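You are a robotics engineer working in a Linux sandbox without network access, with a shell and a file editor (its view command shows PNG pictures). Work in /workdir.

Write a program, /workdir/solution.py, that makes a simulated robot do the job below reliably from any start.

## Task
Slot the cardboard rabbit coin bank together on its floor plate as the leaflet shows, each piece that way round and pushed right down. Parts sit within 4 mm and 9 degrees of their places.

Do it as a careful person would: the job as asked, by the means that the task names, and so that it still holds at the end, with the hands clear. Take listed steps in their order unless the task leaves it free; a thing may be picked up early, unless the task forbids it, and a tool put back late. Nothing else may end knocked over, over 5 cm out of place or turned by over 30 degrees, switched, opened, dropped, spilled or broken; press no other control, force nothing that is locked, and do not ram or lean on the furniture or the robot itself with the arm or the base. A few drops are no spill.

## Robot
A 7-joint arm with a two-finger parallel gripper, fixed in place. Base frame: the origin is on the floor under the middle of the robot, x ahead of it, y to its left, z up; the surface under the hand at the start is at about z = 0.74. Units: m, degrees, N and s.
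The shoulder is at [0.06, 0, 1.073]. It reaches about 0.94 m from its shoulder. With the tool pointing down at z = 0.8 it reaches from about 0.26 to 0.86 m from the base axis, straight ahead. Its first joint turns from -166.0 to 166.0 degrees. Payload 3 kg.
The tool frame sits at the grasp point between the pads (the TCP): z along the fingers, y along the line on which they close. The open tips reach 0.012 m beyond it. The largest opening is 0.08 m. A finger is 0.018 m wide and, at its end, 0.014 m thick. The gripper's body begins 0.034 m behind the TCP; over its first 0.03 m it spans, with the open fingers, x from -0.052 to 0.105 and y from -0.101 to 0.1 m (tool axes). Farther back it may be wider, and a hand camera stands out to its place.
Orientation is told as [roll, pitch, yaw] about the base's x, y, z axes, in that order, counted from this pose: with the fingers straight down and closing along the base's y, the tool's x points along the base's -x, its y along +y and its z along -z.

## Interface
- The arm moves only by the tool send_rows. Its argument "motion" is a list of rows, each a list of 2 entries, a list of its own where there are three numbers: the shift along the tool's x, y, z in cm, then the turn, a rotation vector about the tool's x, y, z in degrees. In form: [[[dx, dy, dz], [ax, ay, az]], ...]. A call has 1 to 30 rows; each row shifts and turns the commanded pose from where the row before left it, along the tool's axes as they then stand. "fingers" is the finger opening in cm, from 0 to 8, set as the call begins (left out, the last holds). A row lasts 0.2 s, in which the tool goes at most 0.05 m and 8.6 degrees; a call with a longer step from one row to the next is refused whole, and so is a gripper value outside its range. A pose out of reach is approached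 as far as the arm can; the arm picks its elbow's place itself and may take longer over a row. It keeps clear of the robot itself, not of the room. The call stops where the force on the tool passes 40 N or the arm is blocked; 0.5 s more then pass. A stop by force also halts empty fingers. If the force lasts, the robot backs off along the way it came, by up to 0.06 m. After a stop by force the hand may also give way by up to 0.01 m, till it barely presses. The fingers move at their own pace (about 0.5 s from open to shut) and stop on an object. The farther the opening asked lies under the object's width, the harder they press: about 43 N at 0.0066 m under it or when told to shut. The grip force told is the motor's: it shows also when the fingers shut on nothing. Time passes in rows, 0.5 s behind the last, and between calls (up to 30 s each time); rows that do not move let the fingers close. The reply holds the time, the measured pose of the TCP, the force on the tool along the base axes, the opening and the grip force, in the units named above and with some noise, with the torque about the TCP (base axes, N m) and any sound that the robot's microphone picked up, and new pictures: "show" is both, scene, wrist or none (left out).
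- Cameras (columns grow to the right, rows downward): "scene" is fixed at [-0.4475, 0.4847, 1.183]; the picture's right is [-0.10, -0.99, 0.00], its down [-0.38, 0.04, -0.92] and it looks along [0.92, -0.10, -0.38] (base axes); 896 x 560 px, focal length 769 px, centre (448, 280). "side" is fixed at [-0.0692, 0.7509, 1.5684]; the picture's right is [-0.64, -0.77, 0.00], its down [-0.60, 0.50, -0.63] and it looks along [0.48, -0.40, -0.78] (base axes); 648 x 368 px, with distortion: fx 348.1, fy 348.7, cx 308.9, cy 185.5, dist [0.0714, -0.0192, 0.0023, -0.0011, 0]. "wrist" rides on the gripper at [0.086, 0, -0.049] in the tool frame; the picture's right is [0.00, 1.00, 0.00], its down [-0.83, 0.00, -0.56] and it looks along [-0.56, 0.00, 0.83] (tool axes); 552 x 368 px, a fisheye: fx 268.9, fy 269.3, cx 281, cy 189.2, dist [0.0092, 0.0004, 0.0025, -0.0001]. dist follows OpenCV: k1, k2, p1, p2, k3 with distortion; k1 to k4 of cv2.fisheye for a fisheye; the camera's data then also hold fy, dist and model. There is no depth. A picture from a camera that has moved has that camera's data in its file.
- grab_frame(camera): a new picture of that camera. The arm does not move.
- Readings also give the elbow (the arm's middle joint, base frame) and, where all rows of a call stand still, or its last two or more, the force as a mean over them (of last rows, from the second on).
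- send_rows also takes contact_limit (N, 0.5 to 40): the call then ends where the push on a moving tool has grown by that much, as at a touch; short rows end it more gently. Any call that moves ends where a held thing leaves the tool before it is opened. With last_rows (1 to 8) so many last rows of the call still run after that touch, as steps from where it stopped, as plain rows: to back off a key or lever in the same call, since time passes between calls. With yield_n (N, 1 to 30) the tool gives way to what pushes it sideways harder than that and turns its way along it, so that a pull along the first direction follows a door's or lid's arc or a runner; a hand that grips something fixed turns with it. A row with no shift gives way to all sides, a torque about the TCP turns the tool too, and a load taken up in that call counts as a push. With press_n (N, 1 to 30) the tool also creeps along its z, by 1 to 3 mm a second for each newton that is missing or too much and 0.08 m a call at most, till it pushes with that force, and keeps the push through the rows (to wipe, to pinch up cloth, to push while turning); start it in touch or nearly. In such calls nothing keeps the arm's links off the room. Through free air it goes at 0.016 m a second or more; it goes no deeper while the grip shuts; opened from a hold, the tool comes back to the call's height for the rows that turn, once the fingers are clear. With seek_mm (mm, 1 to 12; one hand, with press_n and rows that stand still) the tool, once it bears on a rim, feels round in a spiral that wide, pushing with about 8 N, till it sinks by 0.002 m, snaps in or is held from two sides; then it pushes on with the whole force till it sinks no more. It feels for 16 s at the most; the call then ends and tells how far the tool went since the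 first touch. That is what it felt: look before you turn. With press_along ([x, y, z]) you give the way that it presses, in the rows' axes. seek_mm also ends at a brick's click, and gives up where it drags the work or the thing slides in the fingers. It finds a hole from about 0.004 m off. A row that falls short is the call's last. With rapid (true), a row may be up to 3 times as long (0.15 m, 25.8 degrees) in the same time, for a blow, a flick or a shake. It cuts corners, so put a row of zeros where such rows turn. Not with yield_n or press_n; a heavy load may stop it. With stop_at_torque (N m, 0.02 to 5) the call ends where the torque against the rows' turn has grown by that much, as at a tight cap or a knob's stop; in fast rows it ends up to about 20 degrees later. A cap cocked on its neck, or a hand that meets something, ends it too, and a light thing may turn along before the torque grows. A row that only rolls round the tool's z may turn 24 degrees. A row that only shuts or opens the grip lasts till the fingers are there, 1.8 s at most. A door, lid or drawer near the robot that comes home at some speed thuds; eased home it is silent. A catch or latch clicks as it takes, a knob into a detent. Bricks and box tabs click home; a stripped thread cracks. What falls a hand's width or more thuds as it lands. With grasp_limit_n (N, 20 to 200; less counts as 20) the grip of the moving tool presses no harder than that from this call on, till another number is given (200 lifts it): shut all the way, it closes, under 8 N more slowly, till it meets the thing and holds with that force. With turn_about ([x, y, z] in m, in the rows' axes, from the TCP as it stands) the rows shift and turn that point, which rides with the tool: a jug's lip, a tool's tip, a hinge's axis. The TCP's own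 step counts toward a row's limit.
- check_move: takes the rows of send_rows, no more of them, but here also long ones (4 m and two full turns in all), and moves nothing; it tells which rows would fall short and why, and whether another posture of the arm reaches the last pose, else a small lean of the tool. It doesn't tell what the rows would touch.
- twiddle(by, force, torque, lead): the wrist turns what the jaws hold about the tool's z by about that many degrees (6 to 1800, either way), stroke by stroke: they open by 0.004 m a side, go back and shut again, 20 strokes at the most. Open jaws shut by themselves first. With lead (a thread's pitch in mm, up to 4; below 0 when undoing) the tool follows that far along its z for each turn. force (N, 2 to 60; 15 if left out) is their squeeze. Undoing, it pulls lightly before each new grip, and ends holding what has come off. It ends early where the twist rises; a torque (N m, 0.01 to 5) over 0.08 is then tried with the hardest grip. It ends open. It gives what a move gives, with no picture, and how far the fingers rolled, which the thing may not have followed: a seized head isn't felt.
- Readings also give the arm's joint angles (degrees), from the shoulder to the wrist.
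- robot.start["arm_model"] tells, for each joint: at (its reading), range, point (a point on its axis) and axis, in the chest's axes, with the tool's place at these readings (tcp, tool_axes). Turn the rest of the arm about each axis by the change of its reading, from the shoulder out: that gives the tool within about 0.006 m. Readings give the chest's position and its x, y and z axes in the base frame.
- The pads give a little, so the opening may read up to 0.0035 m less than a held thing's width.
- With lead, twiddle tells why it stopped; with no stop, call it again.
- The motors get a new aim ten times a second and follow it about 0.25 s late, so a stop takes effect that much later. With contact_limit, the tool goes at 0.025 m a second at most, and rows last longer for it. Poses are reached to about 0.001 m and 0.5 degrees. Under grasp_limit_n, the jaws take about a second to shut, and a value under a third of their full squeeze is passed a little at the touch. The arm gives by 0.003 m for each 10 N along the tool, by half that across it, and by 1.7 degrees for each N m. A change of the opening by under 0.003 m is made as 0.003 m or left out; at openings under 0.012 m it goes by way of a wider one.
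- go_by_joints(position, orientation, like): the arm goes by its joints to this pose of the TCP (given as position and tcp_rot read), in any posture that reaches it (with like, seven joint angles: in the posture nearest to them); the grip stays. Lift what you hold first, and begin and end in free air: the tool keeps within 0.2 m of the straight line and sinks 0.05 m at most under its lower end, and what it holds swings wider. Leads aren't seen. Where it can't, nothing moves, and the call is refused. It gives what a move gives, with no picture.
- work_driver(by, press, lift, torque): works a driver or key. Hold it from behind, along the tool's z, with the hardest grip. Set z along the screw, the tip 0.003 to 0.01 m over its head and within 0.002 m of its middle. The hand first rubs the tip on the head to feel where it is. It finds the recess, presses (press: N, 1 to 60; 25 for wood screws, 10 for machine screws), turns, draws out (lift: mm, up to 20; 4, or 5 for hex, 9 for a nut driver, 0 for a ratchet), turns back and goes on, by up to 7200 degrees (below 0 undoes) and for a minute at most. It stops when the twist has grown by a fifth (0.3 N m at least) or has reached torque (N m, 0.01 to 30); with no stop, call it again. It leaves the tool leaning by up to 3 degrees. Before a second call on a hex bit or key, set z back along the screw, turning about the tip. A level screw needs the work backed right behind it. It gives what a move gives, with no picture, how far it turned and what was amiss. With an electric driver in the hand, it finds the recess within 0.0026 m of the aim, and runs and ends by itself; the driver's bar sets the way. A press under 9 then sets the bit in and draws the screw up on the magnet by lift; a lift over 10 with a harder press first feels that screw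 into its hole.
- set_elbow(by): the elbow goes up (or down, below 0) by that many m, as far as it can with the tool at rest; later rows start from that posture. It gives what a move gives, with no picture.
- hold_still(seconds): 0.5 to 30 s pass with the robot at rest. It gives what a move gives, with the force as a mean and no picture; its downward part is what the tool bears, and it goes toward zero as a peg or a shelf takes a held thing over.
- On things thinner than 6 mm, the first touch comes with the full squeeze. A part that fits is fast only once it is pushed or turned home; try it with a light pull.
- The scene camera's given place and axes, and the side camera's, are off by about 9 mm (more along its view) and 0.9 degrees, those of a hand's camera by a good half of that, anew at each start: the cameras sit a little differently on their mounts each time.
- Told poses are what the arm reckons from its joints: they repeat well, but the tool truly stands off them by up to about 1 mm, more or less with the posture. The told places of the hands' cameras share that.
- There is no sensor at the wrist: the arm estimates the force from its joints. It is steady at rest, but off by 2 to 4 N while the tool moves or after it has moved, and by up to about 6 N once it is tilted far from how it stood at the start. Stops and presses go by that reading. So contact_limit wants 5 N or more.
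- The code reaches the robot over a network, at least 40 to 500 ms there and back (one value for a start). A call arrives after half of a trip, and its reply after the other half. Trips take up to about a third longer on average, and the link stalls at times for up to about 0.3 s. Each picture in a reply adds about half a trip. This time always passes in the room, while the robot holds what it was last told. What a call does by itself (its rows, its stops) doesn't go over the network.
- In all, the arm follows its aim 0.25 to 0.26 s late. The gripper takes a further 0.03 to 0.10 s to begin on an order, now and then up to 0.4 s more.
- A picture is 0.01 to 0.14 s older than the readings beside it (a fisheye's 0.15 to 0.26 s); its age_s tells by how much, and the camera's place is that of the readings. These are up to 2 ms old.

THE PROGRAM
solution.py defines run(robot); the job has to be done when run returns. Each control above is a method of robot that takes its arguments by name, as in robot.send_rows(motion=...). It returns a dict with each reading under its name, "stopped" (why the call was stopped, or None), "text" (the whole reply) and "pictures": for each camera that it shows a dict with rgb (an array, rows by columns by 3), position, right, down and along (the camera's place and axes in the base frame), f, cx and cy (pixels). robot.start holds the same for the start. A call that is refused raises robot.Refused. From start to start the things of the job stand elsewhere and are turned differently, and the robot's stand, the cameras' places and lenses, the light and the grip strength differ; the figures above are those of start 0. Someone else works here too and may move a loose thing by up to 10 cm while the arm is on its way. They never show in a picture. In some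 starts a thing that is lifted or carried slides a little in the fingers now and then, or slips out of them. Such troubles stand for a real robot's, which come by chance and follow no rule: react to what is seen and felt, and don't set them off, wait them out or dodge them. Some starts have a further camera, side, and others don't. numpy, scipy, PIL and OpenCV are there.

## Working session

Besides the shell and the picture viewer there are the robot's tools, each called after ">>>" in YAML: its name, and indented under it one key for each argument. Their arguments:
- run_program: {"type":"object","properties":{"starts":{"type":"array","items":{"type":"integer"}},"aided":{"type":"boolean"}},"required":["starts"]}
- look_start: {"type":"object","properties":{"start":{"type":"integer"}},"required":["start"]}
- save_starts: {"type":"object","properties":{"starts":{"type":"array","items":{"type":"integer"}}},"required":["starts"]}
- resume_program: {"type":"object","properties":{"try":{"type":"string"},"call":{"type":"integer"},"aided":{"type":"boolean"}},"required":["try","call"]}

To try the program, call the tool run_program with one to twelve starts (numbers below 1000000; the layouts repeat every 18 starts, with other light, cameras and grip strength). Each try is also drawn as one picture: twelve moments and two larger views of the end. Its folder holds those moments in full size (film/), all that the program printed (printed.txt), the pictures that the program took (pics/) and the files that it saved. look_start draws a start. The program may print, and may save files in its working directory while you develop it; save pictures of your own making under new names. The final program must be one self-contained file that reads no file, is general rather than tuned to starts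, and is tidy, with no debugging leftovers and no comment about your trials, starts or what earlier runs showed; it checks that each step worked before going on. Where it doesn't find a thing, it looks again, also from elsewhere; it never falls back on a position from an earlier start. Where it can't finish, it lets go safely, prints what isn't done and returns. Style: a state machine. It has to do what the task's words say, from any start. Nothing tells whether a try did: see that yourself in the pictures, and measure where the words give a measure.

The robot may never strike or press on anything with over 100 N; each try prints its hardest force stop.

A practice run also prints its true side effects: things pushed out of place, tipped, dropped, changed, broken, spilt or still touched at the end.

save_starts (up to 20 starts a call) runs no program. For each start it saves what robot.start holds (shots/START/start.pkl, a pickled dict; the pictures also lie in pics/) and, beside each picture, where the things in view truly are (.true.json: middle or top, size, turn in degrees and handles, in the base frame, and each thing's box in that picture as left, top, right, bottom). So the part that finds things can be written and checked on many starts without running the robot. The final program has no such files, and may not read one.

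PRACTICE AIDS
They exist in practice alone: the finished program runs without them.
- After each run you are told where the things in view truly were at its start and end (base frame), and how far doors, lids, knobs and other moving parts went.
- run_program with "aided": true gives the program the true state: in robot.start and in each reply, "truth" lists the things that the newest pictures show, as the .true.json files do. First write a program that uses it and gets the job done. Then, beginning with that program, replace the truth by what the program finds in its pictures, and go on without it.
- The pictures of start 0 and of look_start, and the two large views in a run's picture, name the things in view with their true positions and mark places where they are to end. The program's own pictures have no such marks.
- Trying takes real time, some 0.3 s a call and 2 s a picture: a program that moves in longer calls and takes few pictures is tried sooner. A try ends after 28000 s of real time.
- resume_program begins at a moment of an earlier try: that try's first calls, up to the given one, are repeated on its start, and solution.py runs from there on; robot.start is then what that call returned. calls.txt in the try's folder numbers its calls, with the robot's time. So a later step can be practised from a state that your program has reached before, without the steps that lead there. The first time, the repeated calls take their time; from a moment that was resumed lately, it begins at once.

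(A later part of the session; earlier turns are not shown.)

```bash
cd /workdir && cat src/d_arm.py src/x_exp1.py geom.py sheet.py
```

```text
# ---------------------------------------------------------------- the arm

FINGERS_DOWN = turn(y=180)
STILL = [[0, 0, 0], [0, 0, 0]]


class Arm:
    """Moves the tool to poses in the base frame."""

    def __init__(self, robot):
        self.robot = robot
        self.reading = robot.start
        self.aim = self.pose
        model = robot.start["arm_model"]
        chest = shift(*1000 * np.array(robot.start["chest position"]))
        chest[:3, :3] = np.transpose(robot.start["chest axes"])
        self.rest = np.array(model["at"])
        self.limits = np.array(model["range"])
        self.points = apply(chest, 1000 * np.array(model["point"]))
        self.axes = unit(np.array(model["axis"]) @ chest[:3, :3].T)
        self.rest_pose = self.pose

    @property
    def pose(self):
        pose = shift(*1000 * np.array(self.reading["position"]))
        pose[:3, :3] = Rotation.from_euler("xyz", self.reading["tcp_rot"], degrees=True).as_matrix()
        return pose @ FINGERS_DOWN

    @property
    def opening(self):
        return 1000 * self.reading["gripper_width"]

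    def forward(self, joints):
        pose = np.eye(4)
        for point, axis, angle in zip(self.points, self.axes, joints - self.rest):
            pose = pose @ shift(*point) @ turn(*angle * axis) @ shift(*-point)
        return pose @ self.rest_pose

    def split(self, pose):
        """A pose's yaw, on the branch that the last joint can reach, and the tilt that is left."""
        x, y, z, w = Rotation.from_matrix((pose @ FINGERS_DOWN)[:3, :3]).as_quat()
        middle = self.bearing(pose) - self.limits[6].mean()
        yaw = (2 * np.degrees(np.arctan2(z, w)) - middle + 180) % 360 - 180 + middle
        return yaw, untwist(turn(z=-yaw) @ pose @ FINGERS_DOWN)[3:]

    def bearing(self, pose):
        x, y, _ = pose[:3, 3] - self.points[1]
        return np.degrees(np.arctan2(y, x))

    def posture(self, pose):
        """Joint angles for a pose with the elbow up, and how far they stay from limits and full stretch."""
        bearing = self.bearing(pose)
        easy = np.array([bearing, 20, 0, 100, 0, 60, bearing - self.split(pose)[0]])

        def misfit(change):
            return untwist(inv(pose) @ self.forward(easy + change)) * (1, 1, 1, 5, 5, 5)

        change = np.zeros(7)
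        for spread in (0.1, 0.3, 1, 3):
            change = solve(misfit, change, spread * np.array([3, 3, 1, 3, 3, 3, 3]), rounds=3)
        joints = easy + change
        room = min((joints - self.limits[:, 0]).min(), (self.limits[:, 1] - joints).min(), joints[3] - 42)
        return joints, room if norm(misfit(change)) < 2 else -90

    def send(self, rows, **options):
        self.reading = self.robot.send_rows(motion=rows, **options)
        return self.reading["stopped"]

    def move(self, *poses, step=45.0, **options):
        """Goes straight from pose to pose; tells why it was stopped, if it was."""
        path = [self.aim]
        for goal in poses:
            origin = path[-1]
            (yaw0, tilt0), (yaw1, tilt1) = self.split(origin), self.split(goal)
            way = goal[:3, 3] - origin[:3, 3]
            swing = np.hypot(yaw1 - yaw0, norm(tilt1 - tilt0))
            count = int(np.ceil(max(norm(way) / step, swing / 7.5, 1)))
            for part in np.arange(1, count + 1) / count:
                path.append(shift(*origin[:3, 3] + part * way) @ turn(z=yaw0 + part * (yaw1 - yaw0))
                            @ turn(*tilt0 + part * (tilt1 - tilt0)) @ FINGERS_DOWN)
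        steps = [untwist(inv(a) @ b) for a, b in zip(path, path[1:])]
        rows = [[(six[:3] / 10).tolist(), six[3:].tolist()] for six in steps]
        for first in range(0, len(rows), 30):
            if self.send(rows[first:first + 30], **options):
                break
        self.aim = self.pose if self.reading["stopped"] else path[-1]
        return self.reading["stopped"]

    def settle(self, goal, within=0.35, tries=5):
        """Nudges the aim till the tool is told to stand at the goal."""
        for _ in range(tries):
            length, angle = gap(self.pose, goal)
            if length < within and angle < 0.6 * within:
                break
            self.move(goal @ inv(self.pose) @ self.aim)

    def grip(self, opening, **options):
        self.send([STILL], fingers=opening / 10, **options)

import pickle
np.set_printoptions(precision=2,suppress=True,linewidth=200)
STEPS=[('flank',0,27,0,0),('flank',0,-27,0,0),('chest',-38,0,0,90),('rump',38,0,0,90),('back',0,0,68,0),('tail',38,0,85.3,0),('foot',-38,52,14,0),('foot',-38,-52,14,0),
('paw',-38,37,51,0),('paw',-38,-37,51,0),('carrot',-62,0,53.7,90),('muzzle',-38,0,95,0),('face',-52,0,111.8,90),('whisker',-78,0,104.9,90),('ear',-52,16,137.5,0),('ear',-52,-16,137.5,0)]
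SRC=[(-180,80,16),(-325,80,16),(185,80,16),(325,80,16),(165,-80,10),(-160,-80,16),(-160,-160,10),(-260,-160,10),(160,-160,10),(250,-160,10),(-290,-80,10),(-175,0,20),(-300,0,16),(290,-80,10),(185,0,16),(270,0,16)]
GR={'flank':(0,68,0,0),'chest':(0,104,0,0),'rump':(0,92,0,0),'tail':(26,10,30,180),'foot':(-21,11,-30,0),'paw':(-30,10,0,0),'carrot':(22,21,20,180),'muzzle':(0,35,0,0),'face':(0,38,0,0),'whisker':(28,4,50,180),'ear':(7,58,0,0)}
YAW={'back':180,'chest':-90,'rump':-90,'face':-90,'whisker':-90,'carrot':90}
def seat(i):
    k,x,y,z,yaw=STEPS[i]; return shift(x,y,z+8)@turn(z=YAW.get(k,0))@(turn(x=-90) if k=='back' else np.eye(4))
def rest(i):
    k=STEPS[i][0]; u,v,h=SRC[i]
    if k=='back': return shift(u,v,12)@turn(x=-90)
    if k=='ear': return shift(u-11.7,v,25)@turn(y=14.7)
    o=OUT[k]; return shift(u-(o[:,0].min()+o[:,0].max())/2,v,2-o[:,1].min())
def grasp(k):
    if k=='back': return turn(x=90)@shift(-22,0,10.5)@turn(z=180)@turn(x=180)
    if k=='whisker': return shift(0,0,9)@turn(z=-90)@turn(x=180)
    x,z,lean,side=GR[k]; return shift(x,0,z)@turn(y=lean)@turn(z=side)@turn(x=180)
class X:
    def __init__(s,robot):
        s.robot=robot; s.arm=Arm(robot); s.E=np.eye(4); s.log=[]
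        v=View(robot.start['pictures']['wrist']); v.pose=shift(z=-747)@v.told
        assert find_board(v); s.B=v.told@inv(v.pose); s.cam=inv(s.arm.pose)@v.told
    def go(s,*H,**kw):
        r=s.arm.move(*[s.B@h for h in H],**kw)
        if r: print('  STOP',r)
        return r
    def here(s): return inv(s.B)@s.arm.pose
    def st(s,tag,H):
        a=s.arm; d=untwist(s.here()@shift()@inv(H)); 
        print('  %s'%tag,s.here()[:3,3]-H[:3,3],d[3:],'F',np.array(a.reading['wrist_force'])@s.B[:3,:3],'w',round(a.opening,1),a.reading['grasp_force'],a.reading['time_s'])
    def snap(s,tag,find=False):
        p=s.robot.grab_frame(camera='wrist')['pictures']['wrist']; v=View(p)
        v.pose=inv(s.B)@v.told@s.E; pred=v.pose
        ok=find_board(v) if find else fit_grid(v)
        s.log.append(dict(tag=tag,pic=p,tool=s.arm.pose,pose=v.pose,pred=pred,ok=ok,E=s.E,joints=s.arm.reading['joint angles']))
        if not find:
            Bn=v.told@s.E@inv(v.pose); H=s.here(); Hn=inv(Bn)@s.arm.pose
            print('  pic',tag,ok,getattr(v,'note',0),Hn[:3,3]-H[:3,3],untwist(Hn@inv(H))[3:])
            if ok: s.B=Bn
        return v,ok
    def eye(s,t,d,heading,lean):
        R=turn(z=heading)@turn(y=lean)@turn(x=180); c=(R@s.cam@s.E)
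        return shift(*(np.array(t)-c[:3,2]*d-c[:3,3]))@R
    def calibrate(s):
        vs=[]
        for t,d,h,l in [((0,-40,0),290,-170,0),((-250,-30,20),330,-90,15),((-180,-40,20),330,-70,5),((0,-40,0),290,-90,-30),((240,-30,20),330,-90,15),((180,-40,20),330,-110,5),((0,-40,0),290,-10,0),((0,-40,0),290,70,-20)]:
            s.go(s.eye(t,d,h,l)); v,ok=s.snap('cal',True); print(ok,v.note,v.margin,s.arm.reading['joint angles'],s.arm.posture(s.arm.pose))
            if ok: vs.append(v)
        B0=s.B
        def mis(x): return np.concatenate([untwist(inv(B0@twist(x[6:])@v.pose)@v.told@twist(x[:6]))*(1,1,1,5,5,5) for v in vs])
        x=solve(mis,np.zeros(12),100); s.E=twist(x[:6]); s.B=B0@twist(x[6:]); print('E',x[:6],'B',untwist(s.B)); print(mis(x).reshape(-1,6))
    def fine(s,H,tag):
        for k in range(5):
            l,a=gap(s.here(),H)
            if l<0.35 and a<0.21: break
            s.arm.move(s.B@H@inv(s.arm.pose)@s.arm.aim)
        s.st(tag+' n%d'%k,H)
    def up(s,H,z): return shift(z=z-H[2,3])@H
    def step(s,i):
        k=STEPS[i][0]; G=grasp(k); H=rest(i)@G; a=s.arm; cruise=230 if i<12 else 300
        print('==',i,k)
        # look at the piece face on
        c=rest(i)[:3,3].copy(); c[2]=max(c[2],35)
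        s.go(s.up(s.here(),cruise),s.up(s.eye(c,230,-90,0),cruise),s.eye(c,230,-90,0)); s.snap('%d look'%i)
        s.go(s.up(H,max(s.here()[2,3],150)),shift(z=25)@H,fingers=7 if k in('back','whisker') else 1.5); s.snap('%d above'%i)
        s.fine(shift(z=25)@H,'above'); s.arm.move(s.B@shift(z=-25)@inv(s.B)@a.aim,step=8); s.fine(H,'at')
        a.grip(0,grasp_limit_n=20 if k in('back','whisker') else 200); s.st('gripped',H); s.snap('%d gripped'%i)
        inh=inv(s.here())@rest(i); print('  in hand',untwist(G@inh),a.reading['joint angles'])
        if k not in('back','whisker'):
            six=untwist(G@inh); inh=inv(G)@shift(six[0],0,six[2])@turn(y=six[4])
        a.move(s.B@shift(z=25)@inv(s.B)@a.aim,step=8); s.st('lifted',shift(z=25)@H); s.snap('%d lifted'%i)
        P=seat(i)@inv(inh); hov={'flank':11,'chest':70,'rump':70,'back':12,'tail':46,'foot':32,'paw':40,'carrot':23,'muzzle':58,'face':55,'whisker':42,'ear':39}[k]
        s.go(s.up(H,cruise),s.up(P,cruise),shift(z=hov+8)@P); s.snap('%d hover'%i); s.go(shift(z=hov)@P); s.fine(shift(z=hov)@P,'hover'); print('  ',a.reading['joint angles'])
        h=hov
        end=5 if k=='carrot' else -1.5
        while h>end:
            d=min(h-end,8 if h>14 else 3); h-=d
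            r=a.move(s.B@shift(z=-d)@inv(s.B)@a.aim,step=1.5,contact_limit=8); s.st('h%.1f'%h,P)
            if r:
                print('   stop',r); 
                if s.here()[2,3]-P[2,3]>2:
                    s.snap('%d stuck'%i)
                    dn=(s.here()[:3,:3].T@[0,0,-1]).tolist()
                    a.send([STILL]*5,press_n=8,seek_mm=3,press_along=dn); a.aim=a.pose; print(a.reading['text'].split('joint angles')[0][-600:],a.reading['stopped']); s.st('seek',P)
                break
        s.snap('%d down'%i)
        a.grip(66 if k in('back','whisker') else 8.5); s.st('open',P); s.snap('%d open'%i)
        a.move(s.B@shift(z=40)@inv(s.B)@a.aim,step=10); s.go(s.up(s.here(),max(s.here()[2,3],cruise-30)))
        c=seat(i)[:3,3].copy(); c[2]=max(c[2],35)
        s.go(s.eye(c,230,-130,0)); s.snap('%d check'%i)
def run(robot):
    x=X(robot)
    try:
        x.calibrate()
        for i in range(16): x.step(i)
    finally:
        pickle.dump(x.log,open('log.pkl','wb'))
import numpy as np
def px(pts,ox,oy): return [(round((x-ox)/10,1),round((oy-y)/10,1)) for x,y in pts]
def mirror(h): return h+[(-x,z) for x,z in h[::-1] if x!=0]
OUT={}
OUT['flank']=[(-47,0),(-20,0),(-20,-5),(-17.5,-7.5),(17.5,-7.5),(20,-5),(20,0),(45,0),(48.3,0.5),(51,2),(56.5,7.5),(60.5,14),(63,21),(64,29),(62.9,37),(60.3,44),(56.3,50.3),(52.6,54),(52,55.5),(52,59),(51,62.5),(48.8,65),(45.5,66),(42,66),(40.2,63),(40.2,33),(35.8,33),(35.8,63),(34,66),(10,66),(10,70.5),(8,73),(-8,73),(-10,70.5),(-10,66),(-34,66),(-35.8,63),(-35.8,33),(-40.2,33),(-40.2,63),(-42,66),(-45,66),(-48.5,65),(-51,62.5),(-52,59),(-52,5),(-51.3,2.5),(-49.5,0.7)]
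OUT['muzzle']=px([(619,436),(663,436),(663,652),(681,682),(761,682),(761,637),(775,634),(783,627),(828,475),(848,405),(860,320),(856,270),(846,215),(828,180),(800,143),(765,115),(733,95),(690,72),(640,58),(590,55),(541,65),(523,95),(523,268),(479,268),(479,112),(462,85),(400,103),(300,143),(282,152),(263,178),(263,337),(219,337),(219,210),(203,182),(160,196),(115,218),(82,248),(58,285),(46,325),(43,365),(48,400),(62,437),(85,470),(120,497),(160,516),(330,575),(445,624),(490,627),(503,630),(512,650),(512,795),(517,812),(528,823),(545,826),(601,826),(619,795)],641,436)
OUT['face']=mirror(px([(1380,433),(1380,697),(1398,727),(1440,726),(1520,716),(1590,697),(1660,672),(1710,640),(1740,600),(1754,565),(1757,540),(1750,505),(1735,480),(1700,450),(1680,435),(1675,420),(1675,370),(1670,320),(1660,285),(1640,245),(1617,205),(1617,110),(1610,85),(1595,66),(1575,57),(1558,55),(1540,85),(1540,176),(1496,176),(1496,85),(1478,55)],1358,433))
OUT['tail']=px([(129,147),(173,147),(173,345),(191,377),(222,376),(235,383),(243,408),(262,432),(290,444),(312,444),(338,432),(362,450),(400,462),(428,455),(448,435),(457,408),(490,410),(520,398),(540,372),(545,345),(538,315),(562,298),(578,260),(565,218),(538,196),(545,170),(540,138),(520,112),(490,100),(457,103),(447,75),(425,55),(400,50),(372,56),(345,72),(303,72),(297,55),(287,35),(268,27),(70,27),(50,35),(41,55),(41,262),(50,283),(70,292),(111,292),(129,262)],151,147)
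OUT['paw']=px([(1023,198),(1067,198),(1067,388),(1085,418),(1115,417),(1138,407),(1151,390),(1155,370),(1155,95),(1148,70),(1133,55),(1110,48),(845,42),(827,72),(827,170),(783,170),(783,72),(765,41),(740,40),(700,50),(668,72),(645,108),(635,150),(637,190),(650,225),(675,255),(950,411),(975,417),(1005,418),(1023,388)],1045,198)
OUT['foot']=px([(1688,178),(1732,178),(1732,288),(1750,318),(1812,318),(1835,245),(1849,180),(1847,140),(1832,105),(1805,73),(1772,53),(1730,40),(1690,40),(1640,55),(1575,78),(1300,177),(1270,197),(1252,225),(1253,255),(1272,283),(1305,303),(1350,314),(1400,318),(1670,318),(1688,288)],1710,178)
OUT['carrot']=px([(257,712),(301,712),(301,742),(319,772),(860,820),(895,815),(920,800),(938,780),(978,780),(996,750),(996,717),(1041,717),(1041,755),(1059,785),(1085,797),(1130,811),(1185,820),(1212,817),(1226,803),(1222,785),(1200,765),(1175,750),(1172,740),(1180,731),(1220,717),(1236,697),(1220,676),(1180,662),(1172,652),(1177,642),(1203,627),(1224,605),(1228,588),(1215,575),(1185,570),(1130,580),(1060,603),(1000,623),(965,624),(950,615),(935,582),(915,560),(893,547),(860,543),(695,567),(70,657),(45,672),(35,700),(45,728),(70,743),(180,754),(189,760),(190,771),(239,772),(257,742)],649,715)
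OUT['chest']=mirror([(0,0),(23,0),(24.8,3),(24.8,33),(29.2,33),(29.2,3),(31,0),(59,0),(62,1.5),(63,4),(63,24),(62,26.5),(59,28),(56,28),(54.2,25),(54.2,14),(49.8,14),(49.8,25),(48,28),(46,28),(46,60),(44.5,63),(41,64),(39.2,61),(39.2,51),(34.8,51),(34.8,61),(33,64),(31,64),(31,68),(27,72),(14,72),(14,106),(12.5,109),(10,110),(4,110),(2.2,107),(2.2,95),(0,95)])
OUT['rump']=mirror([(0,0),(23,0),(24.8,3),(24.8,33),(29.2,33),(29.2,3),(31,0),(39,0),(42,1.5),(43,4),(43,52),(42,63),(39.3,71.5),(35.3,79),(29.5,85.7),(22.5,90.7),(14.5,94),(4,96),(2.2,93),(2.2,85.3),(0,85.3)])
OUT['whisker']=mirror([(0,0),(2.2,0),(2.2,-15),(4,-18),(12,-18),(29,-20),(23,-12),(36,-8),(23,-3),(29,4),(10,3),(8,12),(0,12)])
OUT['ear']=[(round((x-165)/8,1),round((595-y)/8,1)) for x,y in [(147.4,595),(182.6,595),(182.6,747),(197,771),(222,771),(237,766),(245,750),(245,560),(275,505),(303,430),(320,350),(327,270),(324,200),(315,145),(303,105),(284,70),(262,50),(238,43),(212,50),(185,70),(158,105),(135,150),(110,210),(90,285),(81,360),(80,420),(85,510),(85,748),(92,765),(108,771),(133,771),(147.4,747)]]
OUT={k:np.array(v,float) for k,v in OUT.items()}
if __name__=='__main__':
    for k,v in OUT.items(): print(k,v.min(0),v.max(0),v.max(0)-v.min(0))
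import pickle,sys,cv2,numpy as np
def sheet(L,tags,name,cols=3,crop=None,z=1.0):
    ims=[]
    for t in tags:
        im=L[t]['pic']['rgb'] if isinstance(t,(str,int)) else t
        if crop: im=im[crop[1]:crop[3],crop[0]:crop[2]]
        im=np.ascontiguousarray(cv2.resize(im,None,fx=z,fy=z,interpolation=cv2.INTER_CUBIC))
        if isinstance(t,(str,int)): cv2.putText(im,str(t),(5,18),0,0.6,(255,255,0),2)
        ims.append(im)
    while len(ims)%cols: ims.append(ims[0]*0)
    cv2.imwrite(name,np.vstack([np.hstack(ims[i:i+cols]) for i in range(0,len(ims),cols)])[:,:,::-1])
def load(run): return {l['tag']:l for l in pickle.load(open(f'runs/{run}/log.pkl','rb'))}
```

```bash
cd /workdir && cat plan0.py plan1.py plan2.py reach.py; ls runs/005_start0 runs/005_start0/film v; cat runs/005_start0/printed.txt | head -150
```

```text
import numpy as np, cv2, sys
from scipy.spatial.transform import Rotation as Rot
from geom import OUT
np.set_printoptions(precision=1,suppress=True,linewidth=200)
def T(p=(0,0,0),**kw):
    M=np.eye(4); M[:3,3]=p
    for a,d in kw.items(): M[:3,:3]=M[:3,:3]@Rot.from_euler(a,d,degrees=True).as_matrix()
    return M
inv=np.linalg.inv
def ap(M,P): return P@M[:3,:3].T+M[:3,3]
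OUT['back']=np.array([(-35.5,-29),(35.5,-29),(35.5,29),(-35.5,29)],float)
def fill(o,step=4):
    pts=[]
    for a,b in zip(o,np.roll(o,-1,0)):
        n=int(np.ceil(np.linalg.norm(b-a)/2.5)); pts+=[a+(b-a)*i/n for i in range(n)]
    c=o.astype(np.float32)
    pts+=[(x,z) for x in np.arange(o[:,0].min(),o[:,0].max(),step) for z in np.arange(o[:,1].min(),o[:,1].max(),step) if cv2.pointPolygonTest(c,(x,z),False)>0]
    pts=np.array(pts); return np.concatenate([np.c_[pts[:,0],np.full(len(pts),y),pts[:,1]] for y in (-2,2)])
CL={k:fill(o,7) for k,o in OUT.items()}
STEPS=[('flank',0,27,0,0),('flank',0,-27,0,0),('chest',-38,0,0,90),('rump',38,0,0,90),('back',0,0,68,0),('tail',38,0,85.3,0),('foot',-38,52,14,0),('foot',-38,-52,14,0),
('paw',-38,37,51,0),('paw',-38,-37,51,0),('carrot',-62,0,53.7,90),('muzzle',-38,0,95,0),('face',-52,0,111.8,90),('whisker',-78,0,104.9,90),('ear',-52,16,137.5,0),('ear',-52,-16,137.5,0)]
SRC=[(-180,80,16),(-325,80,16),(185,80,16),(325,80,16),(165,-80,10),(-160,-80,16),(-160,-160,10),(-260,-160,10),(160,-160,10),(250,-160,10),(-290,-80,10),(-175,0,20),(-300,0,16),(290,-80,10),(185,0,16),(270,0,16)]
def seat(i):
    k,x,y,z,yaw=STEPS[i]; return T((x,y,z+8),z=yaw)@(T(x=-90) if k=='back' else np.eye(4))
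def rest(i):
    k=STEPS[i][0]; o=OUT[k]; u,v,h=SRC[i]
    if k=='back': return T((u,v,12),x=-90)
    if k=='ear': return T((u-11.5,v,25),y=15)
    return T((u-(o[:,0].min()+o[:,0].max())/2,v,2-o[:,1].min()))
def holder(i):
    k=STEPS[i][0]; u,v,h=SRC[i]; o=OUT[k]; w=np.ptp(o[:,0])/2+7
    if k=='back': return np.zeros((0,3))
    if k=='ear': u-=10; w=21
    return np.array([(x,v+y,h) for x in np.arange(u-w,u+w+1,3) for y in (-7.5,-3,3,7.5)])
# tapered boxes: up0,up1,xlo0,xhi0,xlo1,xhi1,ylo0,yhi0,ylo1,yhi1
FING=[(-12,-9,-6,6,-8.8,8.8,0,14.5,0,14.5),(-9,7,-8.8,8.8,-9.3,9.3,0,14.5,0,14.5),(6,22.5,-9,9,-10.5,10.5,7,15.7,17,26),(22,34,-10.5,10.5,-10.5,10.5,11,26,11,26)]
BODY=[(34,42,-17,17,-20,20,0,94,0,102),(42,108,-20,20,-32,32,0,102,0,102),(108,175,-45,45,-45,45,0,100,0,100),(175,280,-65,65,-65,65,0,100,0,100),(43,80,-54,-25,-54,-25,0,17,0,17),
(47,63,94,98,74,112,0,14,0,14),(63,83,74,112,86,92,0,14,0,14),(66,98,70,84,20,34,0,7,0,7)]
def dist(P,boxes,off=0):
    up=-P[:,2]; x=P[:,0]; y=np.abs(P[:,1])-off; best=np.inf
    for a,b,x0,x1,x2,x3,y0,y1,y2,y3 in boxes:
        t=np.clip((up-a)/(b-a),0,1)
        du=np.maximum(a-up,up-b); dx=np.maximum(x0+(x2-x0)*t-x,x-x1-(x3-x1)*t); dy=np.maximum(y0+(y2-y0)*t-y,y-y1-(y3-y1)*t)
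        d=np.sqrt(np.maximum(du,0)**2+np.maximum(dx,0)**2+np.maximum(dy,0)**2)+np.minimum(np.maximum(np.maximum(du,dx),dy),0)
        best=min(best,d.min()) if len(d) else best
    return best
def corners(boxes,off=0):
    return np.array([(x,s*(y+off),-u) for a,b,x0,x1,x2,x3,y0,y1,y2,y3 in boxes for u,xs,y in((a,(x0,x1),y1),(b,(x2,x3),y3)) for x in xs for s in(-1,1)],float)
CORN=np.vstack([corners(BODY),corners(FING,4)])
def curtain(P):
    key=np.round(P[:,:2]/1.5).astype(int); top={}
    for k,p in zip(map(tuple,key),P):
        if k not in top or p[2]>top[k][2]: top[k]=p
    return np.array([(p[0],p[1],z) for p in top.values() for z in np.arange(p[2],0,-5)])
plate=np.array([(x,y,8) for x in np.arange(-88,89,8) for y in np.arange(-65,66,10)],float)
def world(i):
    P=[plate]+[holder(j) for j in range(16)]+[ap(seat(j) if j<i else rest(j),CL[STEPS[j][0]]) for j in range(16) if j!=i]
    return curtain(np.vstack(P))
def clear(H,W,own,half):
    near=W[np.linalg.norm(W-H[:3,3],axis=1)<170]
    P=ap(inv(H),near)
    f=P[np.linalg.norm(P,axis=1)<70]
    return min(dist(P,BODY),dist(own,BODY)),min(dist(f,FING,half),99),ap(H,CORN)[:,2].min()
def grasp(x,z,lean,side):
    return T((x,0,z),y=lean)@T(z=0 if side>0 else 180)@T(x=180)
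PAD=np.array([(x,0,z) for x in np.arange(-8,8.1,1) for z in np.arange(-5.5,11.6,1) if abs(x)+z<17.5])
def overlap(k,G):
    o=OUT[k]; m=np.zeros((600,600),np.uint8); cv2.fillPoly(m,[np.round((o+150)*2).astype(np.int32)],1)
    q=ap(G,PAD)[:,[0,2]]; ins=m[np.round((q[:,1]+150)*2).astype(int),np.round((q[:,0]+150)*2).astype(int)]>0
    return ins.sum(),(q[ins].mean(0) if ins.any() else np.zeros(2))
if __name__=='__main__':
  for i in map(int,sys.argv[1:]):
    k=STEPS[i][0]; o=OUT[k]; W=world(i); out=[]
    for lean in (0,-10,10,-20,20,-30,30,-45,45,-60,60):
      for x in np.arange(round(o[:,0].min()/4)*4,o[:,0].max()+8,4):
        for z in np.arange(round(o[:,1].max())+6,o[:,1].max()-32,-3):
          a,c=overlap(k,grasp(x,z,lean,1))
          if a<100 or a>270: continue
          for side in (1,-1):
            G=grasp(x,z,lean,side); own=ap(inv(G),CL[k])
            c1=clear(rest(i)@G,W,own,2+5)
            if min(c1)<2: continue
            c2=clear(seat(i)@G,W,own,2+2.5)
            if min(c2)<1: continue
            out.append((min(c1+c2),x,z,lean,side,a,c[0],c1,c2))
    print('==',i,k,len(out))
    for mn in (1,3,5,8):
      for amin in (100,150,200):
        sel=[r for r in out if r[0]>=mn and r[5]>=amin]
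        if sel:
            r=min(sel,key=lambda r:abs(r[6])+abs(r[3])*0.2-r[0]*0.01); print(mn,amin,'x,z,lean,side,area,cx',np.array(r[1:7]),np.array(r[7]),np.array(r[8]))
from plan0 import *
i=int(sys.argv[1]); k=STEPS[i][0]; o=OUT[k]; W=world(i); out=[]
leans,xs,zs,hs=eval(sys.argv[2])
for lean in leans:
  for x in xs:
    for z in zs:
      a,c=overlap(k,grasp(x,z,lean,1))
      if a<70 or a>270: continue
      for side in (1,-1):
        G=grasp(x,z,lean,side); own=ap(inv(G),CL[k])
        c1=clear(rest(i)@G,W,own,2+5)
        if min(c1)<2: continue
        for h in hs:
          c2=clear(T((0,0,h))@seat(i)@G,W,own,2+2)
          out.append((min(c1+c2),x,z,lean,side,a,c[0],c1,c2,h))
for h in hs:
  print('==',k,'h',h)
  for amin in (70,100,130,160,200):
    for side in (1,-1):
      sel=[r for r in out if r[5]>=amin and r[-1]==h and r[4]==side]
      if sel:
        r=max(sel,key=lambda r:min(r[0],6)-0.02*abs(r[6])); print(amin,np.array(r[1:7]),np.array(r[7]),np.array(r[8]))
from plan0 import *
G={0:[(0,68,0),(10,64,20)],1:[(0,68,0),(22,64,40)],2:[(0,104,0)],3:[(0,92,0),(-10,90,-40)],5:[(26,10,30)],6:[(-21,11,-30)],7:[(-21,11,-30)],8:[(-30,10,0),(-26,12,-15)],9:[(-30,10,0),(-26,12,-15)],10:[(22,21,20),(20,20,25)],11:[(0,35,0)],12:[(0,35,0)],14:[(7,58,0),(5,56,0)],15:[(7,58,0),(5,56,0)]}
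for i,gs in G.items():
    k=STEPS[i][0]; W=world(i)
    for g in gs:
        for side in (1,-1):
            M=grasp(*g,side); own=ap(inv(M),CL[k])
            print(i,k,g,side,overlap(k,M)[0],np.array(clear(rest(i)@M,W,own,7.5)),np.array(clear(seat(i)@M,W,own,4.2)))
for side in (-90,90):
    M=T((0,0,9),z=side)@T(x=180); W=world(13); own=ap(inv(M),CL['whisker'])
    print('whisker',side,np.array(clear(rest(13)@M,W,own,33)),np.array(clear(seat(13)@M,W,own,33)))
for x in (-22,22):
  for side in (0,180):
    M=T(x=90)@T((x,0,10.5),z=side)@T(x=180); W=world(4); own=ap(inv(M),CL['back'])
    print('back',x,side,np.array(clear(rest(4)@M,W,own,35)),np.array(clear(seat(4)@M,W,own,32)))
from plan0 import *
LAY=[(.164,.503),(.214,.553),(.164,.553),(.164,.603),(.214,.603),(.114,.603),(.164,.653),(.114,.653),(.214,.653)]
def wrist(H,lay):
    o=np.array([lay[0]*1000-165,lay[1]*1000+80,747]); sh=np.array([42.4,42.4,1073])
    F=H[:3,3]+o-sh-211*H[:3,2]; a=F@H[:3,2]; return np.hypot(a,np.sqrt(F@F-a*a)-88)
G={0:[(0,68,0),(22,64,20),(22,64,40),(47,60,45),(55,45,55)],1:[(0,68,0),(22,64,20),(22,64,40),(47,60,45),(55,45,55)],2:[(0,104,0),(0,104,-20),(0,102,-40)],3:[(0,92,0),(0,92,-20),(-10,90,-40),(-25,82,-50)],
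5:[(26,10,30)],6:[(-21,11,-30)],7:[(-21,11,-30)],8:[(-30,10,0)],9:[(-30,10,0)],10:[(22,21,20),(16,19,35),(52,14,0)],11:[(0,35,0)],12:[(0,35,0),(0,35,15)],13:[(28,4,50),(-28,4,-50)],14:[(7,58,0),(7,58,-15)],15:[(7,58,0),(7,58,-15)]}
np.set_printoptions(precision=0)
print(LAY)
for i,gs in G.items():
    for g in gs:
        M=grasp(*g,1)
        print(STEPS[i][0],g,np.array([wrist(rest(i)@M,l) for l in LAY]),np.array([wrist(seat(i)@M,l) for l in LAY]))
runs/005_start0:
calls.txt
film
film.png
log.pkl
pics
printed.txt
solution.py

runs/005_start0/film:
00_0s.png
01_40s.png
02_75s.png
03_96s.png
04_141s.png
05_200s.png
06_280s.png
07_386s.png
08_539s.png
09_632s.png
10_739s.png
11_849s.png

v:
a.png
b.png
c.png
sheet0.png
sheet1.png
sheet2.png
wsheet.png
False (645, 653, 0.09) 78.674805 [49.5, 3.2, 9.3, 136.1, -0.3, 40.4, 94.5] (array([ 58.88,   3.22,   0.  , 136.02,   0.44,  40.57,  93.92]), np.float64(25.07918061355454))
True (643, 718, 0.16) 474.10498 [63.3, -9.4, 22.9, 150.6, -14.6, 26.8, 53.9] (array([ 84.79,  -8.54,   0.8 , 150.15, -21.45,  27.99,  58.82]), np.float64(23.849538843277173))
True (844, 857, 0.09) 415.62793 [68.8, -15.4, 1.6, 151.2, 1.0, 38.8, 4.6] (array([ 70.34, -15.38,  -0.02, 151.14,   0.31,  38.85,   5.03]), np.float64(22.862155287333024))
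True (1278, 1293, 0.15) 1300.0435 [54.9, 22.5, -6.9, 103.2, 4.8, 84.1, 1.0] (array([ 48.71,  22.36,   0.08, 103.28,   2.61,  83.97,   2.74]), np.float64(61.28256412245511))
True (724, 788, 0.15) 500.51025 [41.6, -21.0, -30.1, 162.2, -4.5, 23.0, -28.8] (array([ 17.09, -18.39,  -1.4 , 161.66,  17.92,  24.26, -44.53]), np.float64(12.335810125386729))
True (916, 930, 0.1) 421.6289 [39.0, -20.8, -8.1, 156.3, -5.0, 39.3, 10.2] (array([ 31.31, -20.5 ,   0.03, 156.23,  -0.42,  39.22,   6.82]), np.float64(17.765608329836795))
False (644, 655, 0.1) 49.30957 [53.5, 1.2, -12.3, 138.8, 1.5, 39.9, -84.9] (array([ 41.2 ,   1.15,  -0.01, 138.75,   1.04,  39.86, -84.63]), np.float64(35.2489454435248))
True (1144, 1151, 0.09) 535.93555 [55.5, -1.8, -6.8, 146.0, -25.8, 18.5, -133.0] (array([  48.65,   -1.76,    0.14,  145.93,  -25.09,   18.52, -133.58]), np.float64(28.07034627726449))
E [-0.17  0.53  1.04  0.07 -0.29 -0.56] B [411.24 412.81 747.06  -0.08   0.03 -44.95]
[[-0.06 -0.36  0.02  0.37 -0.14  0.46]
 [ 0.07 -0.19 -0.13 -0.71 -0.77 -0.04]
 [-0.41  0.05  0.45 -0.62  0.33 -0.29]
 [ 0.78  0.82 -0.19  1.32 -0.43 -0.36]
 [-0.33 -0.14  0.01 -0.21  1.29 -0.08]
 [-0.05 -0.17 -0.14 -0.15 -0.27  0.32]]
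== 0 flank
  pic 0 look True (477, 492, 0.1) [-0.14  0.03 -0.34] [-0.08 -0.02 -0.1 ]
  pic 0 above True (310, 316, 0.08) [-0.42  0.28  0.1 ] [ 0.11 -0.02  0.12]
  above n4 [ 0.21  0.36 -0.63] [-0.28 -0.34 -0.04] F [-0.5   0.21  2.6 ] w 15.1 0.0 38.3
  at n4 [ 0.43 -1.22 -0.73] [ 0.12 -0.04 -0.03] F [-2.48  1.34  1.7 ] w 15.1 0.1 44.3
  gripped [-0.27 -0.51 -0.23] [ 0.12 -0.04 -0.03] F [-2.26  0.7   1.7 ] w 3.2 43.4 45.4
  pic 0 gripped True (221, 223, 0.07) [ 0.02 -0.29 -0.25] [-0.09  0.01 -0.06]
  in hand [ 0.22  0.78  0.48 -0.02  0.03  0.1 ] [60.4, 38.4, 5.4, 101.2, -5.1, 40.6, -66.5]
  lifted [ 0.3  -0.95 -1.28] [ 0.02 -0.03 -0.1 ] F [-2.33  0.78  1.1 ] w 3.2 42.4 47.2
  pic 0 lifted True (301, 312, 0.08) [ 0.27 -0.16  0.04] [ 0.03 -0.02  0.03]
  pic 0 hover True (401, 404, 0.09) [-0.15  0.92  0.37] [ 0.09  0.02 -0.05]
  hover n4 [0.38 0.08 0.41] [-0.26  0.1   0.19] F [-1.34  0.21  1.6 ] w 3.2 43.2 56.3
   [48.4, 25.2, 0.9, 122.9, -0.5, 32.2, -85.7]
  h8.0 [0.45 0.16 7.91] [-0.26  0.1   0.19] F [-1.7   0.56  2.9 ] w 3.2 43.1 57.6
  h5.0 [0.73 0.31 5.21] [0.04 0.2  0.19] F [-2.05  0.49  3.  ] w 3.2 42.9 58.9
  h2.0 [0.45 0.46 1.61] [-0.06  0.1   0.19] F [-2.41 -0.    2.1 ] w 3.2 43.0 60.2
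  h-1.0 [0.45 0.74 0.71] [-0.05  0.    0.19] F [-2.48 -1.21  5.1 ] w 3.2 42.4 61.5
  h-1.5 [0.38 0.95 0.71] [-0.15  0.    0.19] F [-2.2  -1.78  7.09] w 3.2 43.1 62.4
  pic 0 down True (360, 363, 0.09) [ 0.17 -0.71 -0.68] [-0.12  0.    0.01]
  open [0.55 0.24 0.03] [-0.28  0.1   0.2 ] F [-2.19 -0.77  2.4 ] w 8.7 0.1 64.3
  pic 0 open True (355, 356, 0.09) [-0.02  0.04 -0.06] [-0.01 -0.01 -0.  ]
  pic 0 check True (644, 646, 0.07) [ 0.17 -0.16  0.35] [-0.02 -0.02 -0.09]
== 1 flank
  pic 1 look True (398, 401, 0.1) [-0.36 -0.66  0.94] [ 0.07 -0.02  0.12]
  pic 1 above True (266, 274, 0.08) [-0.25  0.08 -0.37] [0.01 0.07 0.  ]
  above n4 [-0.41 -0.61  0.62] [0.08 0.09 0.22] F [0.28 0.99 2.6 ] w 14.8 0.0 83.3
  at n4 [ 1.01  0.14 -0.78] [0.08 0.09 0.22] F [0.14 1.41 1.  ] w 14.8 0.0 89.3
  gripped [ 1.01  0.14 -0.88] [0.08 0.09 0.22] F [0.21 1.48 1.  ] w 3.2 43.2 90.4
  pic 1 gripped True (219, 219, 0.07) [ 0.16 -0.35 -0.56] [-0.04 -0.01 -0.01]
  in hand [-1.07  0.17  1.44 -0.04 -0.08 -0.22] [63.8, 49.9, 15.7, 82.1, -15.5, 50.1, -51.1]
  lifted [ 1.02 -0.52 -1.04] [-0.06  0.08  0.22] F [-1.63  0.92  0.5 ] w 3.2 42.7 92.2
  pic 1 lifted True (265, 271, 0.08) [0.1  0.21 0.  ] [-0.01  0.01  0.01]
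  pic 1 hover True (413, 415, 0.07) [0.1  0.45 0.1 ] [ 0.05 -0.02 -0.02]
  hover n4 [-0.59  0.63  0.58] [-0.01 -0.41  0.1 ] F [-0.42  0.56  1.5 ] w 3.2 42.7 101.9
   [38.9, 19.2, 10.1, 134.1, -7.9, 27.3, -79.7]
  h8.0 [0.05 0.99 7.78] [-0.01 -0.41  0.1 ] F [-0.64  1.34  2.3 ] w 3.2 43.1 103.0
  h5.0 [0.12 0.92 5.48] [-0.01 -0.41  0.1 ] F [-1.41  1.13  2.6 ] w 3.2 43.2 104.1
  h2.0 [0.26 0.79 1.68] [-0.01 -0.41  0.1 ] F [-0.35  0.21  2.1 ] w 3.2 42.9 105.2
  h-1.0 [0.34 1.14 0.68] [-0.01 -0.21  0.2 ] F [0.14 0.13 5.5 ] w 3.2 42.9 106.3
  h-1.5 [0.05 1.14 0.68] [ 0.09 -0.21  0.1 ] F [1.06 0.62 6.6 ] w 3.2 43.0 107.2
  pic 1 down True (374, 375, 0.08) [ 0.31 -0.24  0.11] [-0.07  0.   -0.02]
  open [0.22 0.9  0.9 ] [-0.08 -0.4   0.08] F [-0.42  0.57  2.2 ] w 8.7 0.0 109.1
  pic 1 open True (365, 367, 0.07) [-0.11  0.15 -0.2 ] [ 0.01  0.02 -0.  ]
  pic 1 check True (661, 661, 0.07) [-0.11 -0.46  0.31] [-0.02 -0.09 -0.07]
== 2 chest
  pic 2 look True (477, 493, 0.11) [ 0.19  0.55 -0.39] [0.01 0.04 0.1 ]
  pic 2 above True (438, 447, 0.09) [-0.16  0.2  -0.01] [ 0.04 -0.01 -0.01]
  above n4 [ 0.41 -0.85  0.85] [-0.03  0.14 -0.3 ] F [-0.14  2.97  2.4 ] w 14.8 0.0 128.1
  at n4 [0.58 0.17 0.05] [ 0.27 -0.26 -0.3 ] F [0.85 0.42 1.5 ] w 14.8 0.1 134.1
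  gripped [ 0.01  0.31 -0.25] [ 0.37 -0.26  0.2 ] F [1.13 0.7  1.6 ] w 3.5 42.8 135.2
  pic 2 gripped True (359, 368, 0.07) [-0.35  0.05 -0.16] [-0.02  0.03 -0.02]
  in hand [-0.08 -0.99  0.42 -0.35  0.23 -0.18] [20.4, 32.4, 12.5, 107.8, -10.5, 40.6, -96.3]
  lifted [ 0.57 -0.16 -0.71] [0.15 0.17 0.08] F [-0.57 -0.28  1.  ] w 3.5 43.0 137.0
  pic 2 lifted True (420, 431, 0.09) [ 0.2  -0.35 -0.07] [0.01 0.02 0.  ]
  pic 2 hover True (683, 699, 0.12) [-0.39  0.24  0.64] [ 0.   -0.07 -0.02]
  hover n4 [ 0.75 -0.37 -0.56] [ 0.09 -0.08 -0.14] F [-2.12  0.71  1.9 ] w 3.5 42.7 147.2
   [37.4, 11.6, 16.1, 127.1, -4.7, 42.1, 11.8]
  h62.0 [ 0.55 -0.   61.74] [ 0.09 -0.08 -0.14] F [-1.34  1.91  3.7 ] w 3.5 42.9 149.1
  h54.0 [ 0.56  0.   54.14] [ 0.09 -0.08 -0.14] F [-1.7   2.12  3.4 ] w 3.5 42.8 151.0
  h46.0 [-0.07 -0.06 45.84] [ 0.09 -0.08 -0.14] F [0.21 1.2  3.1 ] w 3.5 43.2 152.9
  h38.0 [ 0.3   0.16 38.04] [ 0.09 -0.08 -0.14] F [-0.28  1.7   2.2 ] w 3.5 43.1 154.8
  h30.0 [ 0.1   0.24 29.84] [ 0.09 -0.08 -0.14] F [-0.28  2.4   3.5 ] w 3.5 42.8 156.7
  h22.0 [ 0.32  0.18 22.84] [ 0.09 -0.08 -0.14] F [-0.    1.41  4.1 ] w 3.5 42.7 158.6
  h14.0 [ 0.26  0.26 14.94] [ 0.09 -0.08 -0.14] F [-1.06  1.49  2.1 ] w 3.5 43.0 160.5
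  h11.0 [ 0.33  0.33 12.54] [ 0.09 -0.08 -0.14] F [-1.06  1.63  2.5 ] w 3.5 43.2 161.8
  h8.0 [0.62 0.19 9.24] [ 0.09 -0.08 -0.14] F [-0.57  1.41  3.3 ] w 3.5 43.2 163.1
  h5.0 [-0.15  0.27  5.74] [ 0.09 -0.08 -0.24] F [-0.49  2.05  1.5 ] w 3.5 42.4 164.4
  h2.0 [ 0.06 -0.36  2.94] [ 0.09 -0.08 -0.14] F [-1.41  1.98  1.4 ] w 3.5 42.8 165.7
  h-1.0 [ 0.07 -0.08  0.64] [-0.01 -0.08 -0.14] F [-0.92  0.92  5.2 ] w 3.5 43.0 167.0
  h-1.5 [ 0.14 -0.15  0.64] [-0.01 -0.08 -0.14] F [-1.07  1.2   5.2 ] w 3.5 42.7 167.9
  pic 2 down True (412, 417, 0.06) [ 0.52 -0.45 -0.48] [-0.06  0.    0.02]
  open [ 0.51 -1.02 -1.24] [-0.07 -0.08 -0.12] F [-1.49  0.36  2.3 ] w 9.3 0.0 169.6
  pic 2 open True (412, 415, 0.08) [0.19 0.07 0.07] [0. 0. 0.]
  pic 2 check True (658, 661, 0.07) [-0.31 -0.38  0.12] [ 0.02 -0.01 -0.1 ]
== 3 rump
  pic 3 look True (417, 421, 0.11) [ 0.21  1.47 -0.28] [0.09 0.03 0.1 ]
  pic 3 above True (452, 480, 0.1) [-0.72  0.19 -0.44] [-0.09 -0.    0.05]
  above n4 [-0.26 -0.32  0.28] [-0.07  0.04  0.03] F [-1.84  2.26  2.8 ] w 15.1 0.1 186.8
  at n4 [ 0.4  -0.1  -0.02] [-0.07  0.04  0.03] F [-1.84  0.57  2.7 ] w 15.1 0.0 192.8
  gripped [ 0.26 -0.1  -0.02] [-0.07  0.04  0.03] F [-1.84  0.57  2.7 ] w 3.5 42.8 193.9
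  pic 3 gripped True (380, 390, 0.07) [ 0.21 -0.09 -0.3 ] [ 0.    0.03 -0.03]
  in hand [-0.36  0.29  0.32  0.07 -0.07 -0.  ] [8.5, 40.6, 13.8, 95.5, -12.5, 45.5, -107.1]
  lifted [ 0.46 -0.2  -0.62] [-0.07  0.07  0.  ] F [-0.07  0.64  1.3 ] w 3.5 43.2 195.7
  pic 3 lifted True (440, 463, 0.09) [-0.15 -0.23 -0.  ] [-0.02 -0.01 -0.01]
  pic 3 hover True (632, 643, 0.12) [ 0.22  0.2  -0.06] [-0.03 -0.02 -0.05]
  hover n4 [-0.24  0.23 -0.68] [-0.1  -0.07 -0.05] F [-1.41  0.57  0.9 ] w 3.5 42.8 206.1
   [27.9, 11.9, 17.7, 128.9, -5.6, 39.9, 4.4]
  h62.0 [-0.09  0.23 61.92] [-0.1  -0.07 -0.05] F [-1.98  0.71  1.1 ] w 3.5 43.4 208.0
  h54.0 [-0.15  0.44 54.52] [-0.1  -0.07 -0.05] F [-2.9   1.49  3.  ] w 3.5 43.1 209.9
  h46.0 [ 0.21  0.5  46.72] [-0.1  -0.07 -0.05] F [-0.99  1.84  2.3 ] w 3.5 43.2 211.8
  h38.0 [ 0.29  0.71 38.42] [-0.1  -0.07 -0.05] F [-0.78  1.63  3.  ] w 3.5 43.3 213.7
  h30.0 [ 0.02  0.85 30.92] [-0.1  -0.07 -0.05] F [-0.71  0.71  2.1 ] w 3.5 42.5 215.6
  h22.0 [-0.19  0.77 23.02] [-0.1  -0.07  0.05] F [-1.49  0.78  2.1 ] w 3.5 43.1 217.5
  h14.0 [-0.81  0.7  15.32] [-0.1  -0.07 -0.05] F [-0.85  1.7   2.3 ] w 3.5 43.0 219.4
  h11.0 [-0.67  0.7  12.62] [-0.1  -0.07 -0.05] F [-0.64  1.2   2.3 ] w 3.5 43.5 220.7
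  h8.0 [-0.66  0.84  8.92] [-0.1  -0.07 -0.05] F [-0.56  1.42  2.3 ] w 3.5 43.3 222.0
  h5.0 [-0.59  0.91  5.82] [-0.1  -0.07 -0.05] F [-0.28  1.27  2.3 ] w 3.5 43.1 223.3
  h2.0 [-0.37  0.84  3.02] [-0.1  -0.07 -0.05] F [-0.21  1.2   2.  ] w 3.5 42.8 224.6
  h-1.0 [-0.23  0.69  0.22] [-0.1  -0.07 -0.05] F [0.36 1.2  1.3 ] w 3.5 42.7 225.9
  h-1.5 [-0.23  0.69  0.22] [-0.1  -0.07 -0.05] F [0.36 1.2  1.3 ] w 3.5 43.0 226.8
  pic 3 down True (358, 358, 0.08) [ 0.15 -0.36  0.59] [0.01 0.   0.07]
  open [-0.29  0.41  0.71] [0.21 0.13 0.11] F [1.13 1.27 0.8 ] w 9.0 0.0 228.2
  pic 3 open True (353, 354, 0.07) [ 0.18  0.28 -0.2 ] [-0.02 -0.02 -0.02]
  pic 3 check True (632, 635, 0.07) [-0.14 -0.54  0.23] [ 0.06  0.02 -0.04]
== 4 back
  pic 4 look True (915, 952, 0.14) [ 0.34  0.92 -0.18] [-0.03  0.02  0.07]
  pic 4 above True (372, 375, 0.07) [-0.23 -0.79 -0.23] [-0.09  0.04 -0.06]
  above n1 [ 0.18 -0.19 -0.09] [ 0.   -0.01  0.06] F [-0.22 -1.48  1.8 ] w 69.6 0.1 241.9
  at n4 [-0.03 -0.02 -0.29] [ 0.   -0.01  0.46] F [-0.35  1.91  2.3 ] w 69.6 0.0 248.0
  gripped [-0.03 -0.02 -0.39] [ 0.   -0.01  0.46] F [-0.35  1.77  2.2 ] w 57.1 21.0 249.5
  pic 4 gripped True (224, 224, 0.06) [ 0.14 -0.1   0.01] [ 0.09 -0.01  0.06]
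  in hand [-0.11 -0.37 -0.09 -0.09  0.52  0.01] [26.2, 24.4, 5.2, 140.8, -8.0, 14.8, 83.1]
  lifted [ 0.24 -0.54 -0.08] [0.09 0.09 0.52] F [-0.42  0.99 -0.3 ] w 57.1 21.0 251.3
  pic 4 lifted True (270, 271, 0.06) [-0.08 -0.05  0.02] [-0.02  0.02 -0.  ]
  pic 4 hover True (409, 414, 0.08) [-0.13  0.8   0.29] [ 0.1  -0.03 -0.03]
  hover n4 [ 0.64  0.63 -0.1 ] [ 0.57  0.17 -0.13] F [-0.28  0.   -0.  ] w 57.1 20.7 265.3
   [35.3, 20.6, 11.4, 129.3, -7.6, 30.3, -83.0]
  h9.0 [0.5  0.49 9.2 ] [ 0.47  0.17 -0.13] F [0.99 0.56 0.9 ] w 57.1 20.9 266.4
  h6.0 [0.43 0.57 6.  ] [ 0.47  0.17 -0.13] F [1.06 0.49 1.5 ] w 57.1 20.9 267.5
  h3.0 [0.57 0.71 2.8 ] [ 0.47  0.17 -0.13] F [0.99 0.84 1.4 ] w 57.1 21.4 268.6
  h0.0 [-0.21  0.65  0.3 ] [ 0.47  0.07 -0.13] F [1.13 1.69 2.9 ] w 57.1 20.8 269.7
  h-1.5 [-0.14  0.86  0.2 ] [ 0.47  0.07 -0.13] F [1.41 1.4  5.7 ] w 57.1 20.7 270.8
  pic 4 down True (355, 356, 0.06) [-0.12 -0.12 -0.3 ] [-0.04 -0.   -0.02]
  open [-0.11  0.6  -0.1 ] [ 0.43  0.17 -0.15] F [1.49 1.48 1.5 ] w 66.1 0.1 272.7
  pic 4 open True (354, 356, 0.07) [ 0.03 -0.01  0.04] [-0.01 -0.01  0.  ]
  pic 4 check True (722, 726, 0.08) [-0.05 -0.31  0.38] [ 0.   -0.05 -0.1 ]
== 5 tail
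  pic 5 look True (847, 888, 0.12) [ 0.3  -0.41  0.15] [ 0.02 -0.02  0.11]
  pic 5 above True (408, 408, 0.05) [-0.91 -0.44 -0.26] [-0.12  0.15  0.07]
  above n4 [ 0.2   0.25 -0.29] [0.19 0.55 0.21] F [ 1.98 -0.28  2.6 ] w 15.1 0.1 291.9
  at n4 [ 0.46 -0.2   0.21] [-0.16  0.05 -0.19] F [1.63 0.64 0.4 ] w 15.1 0.0 297.9
  gripped [ 0.6  -0.06  0.01] [-0.16  0.05 -0.09] F [1.7  0.71 0.6 ] w 3.8 43.3 299.0
  pic 5 gripped True (338, 338, 0.04) [-0.04 -0.13  0.06] [ 0.   -0.04 -0.04]
  in hand [-0.55  0.16 -0.08  0.15 -0.02  0.13] [45.3, 25.3, 19.3, 135.1, 62.0, 23.2, 49.2]
  lifted [0.63 0.33 0.47] [-0.15  0.02 -0.13] F [0.07 1.06 2.1 ] w 3.8 42.7 300.8
```

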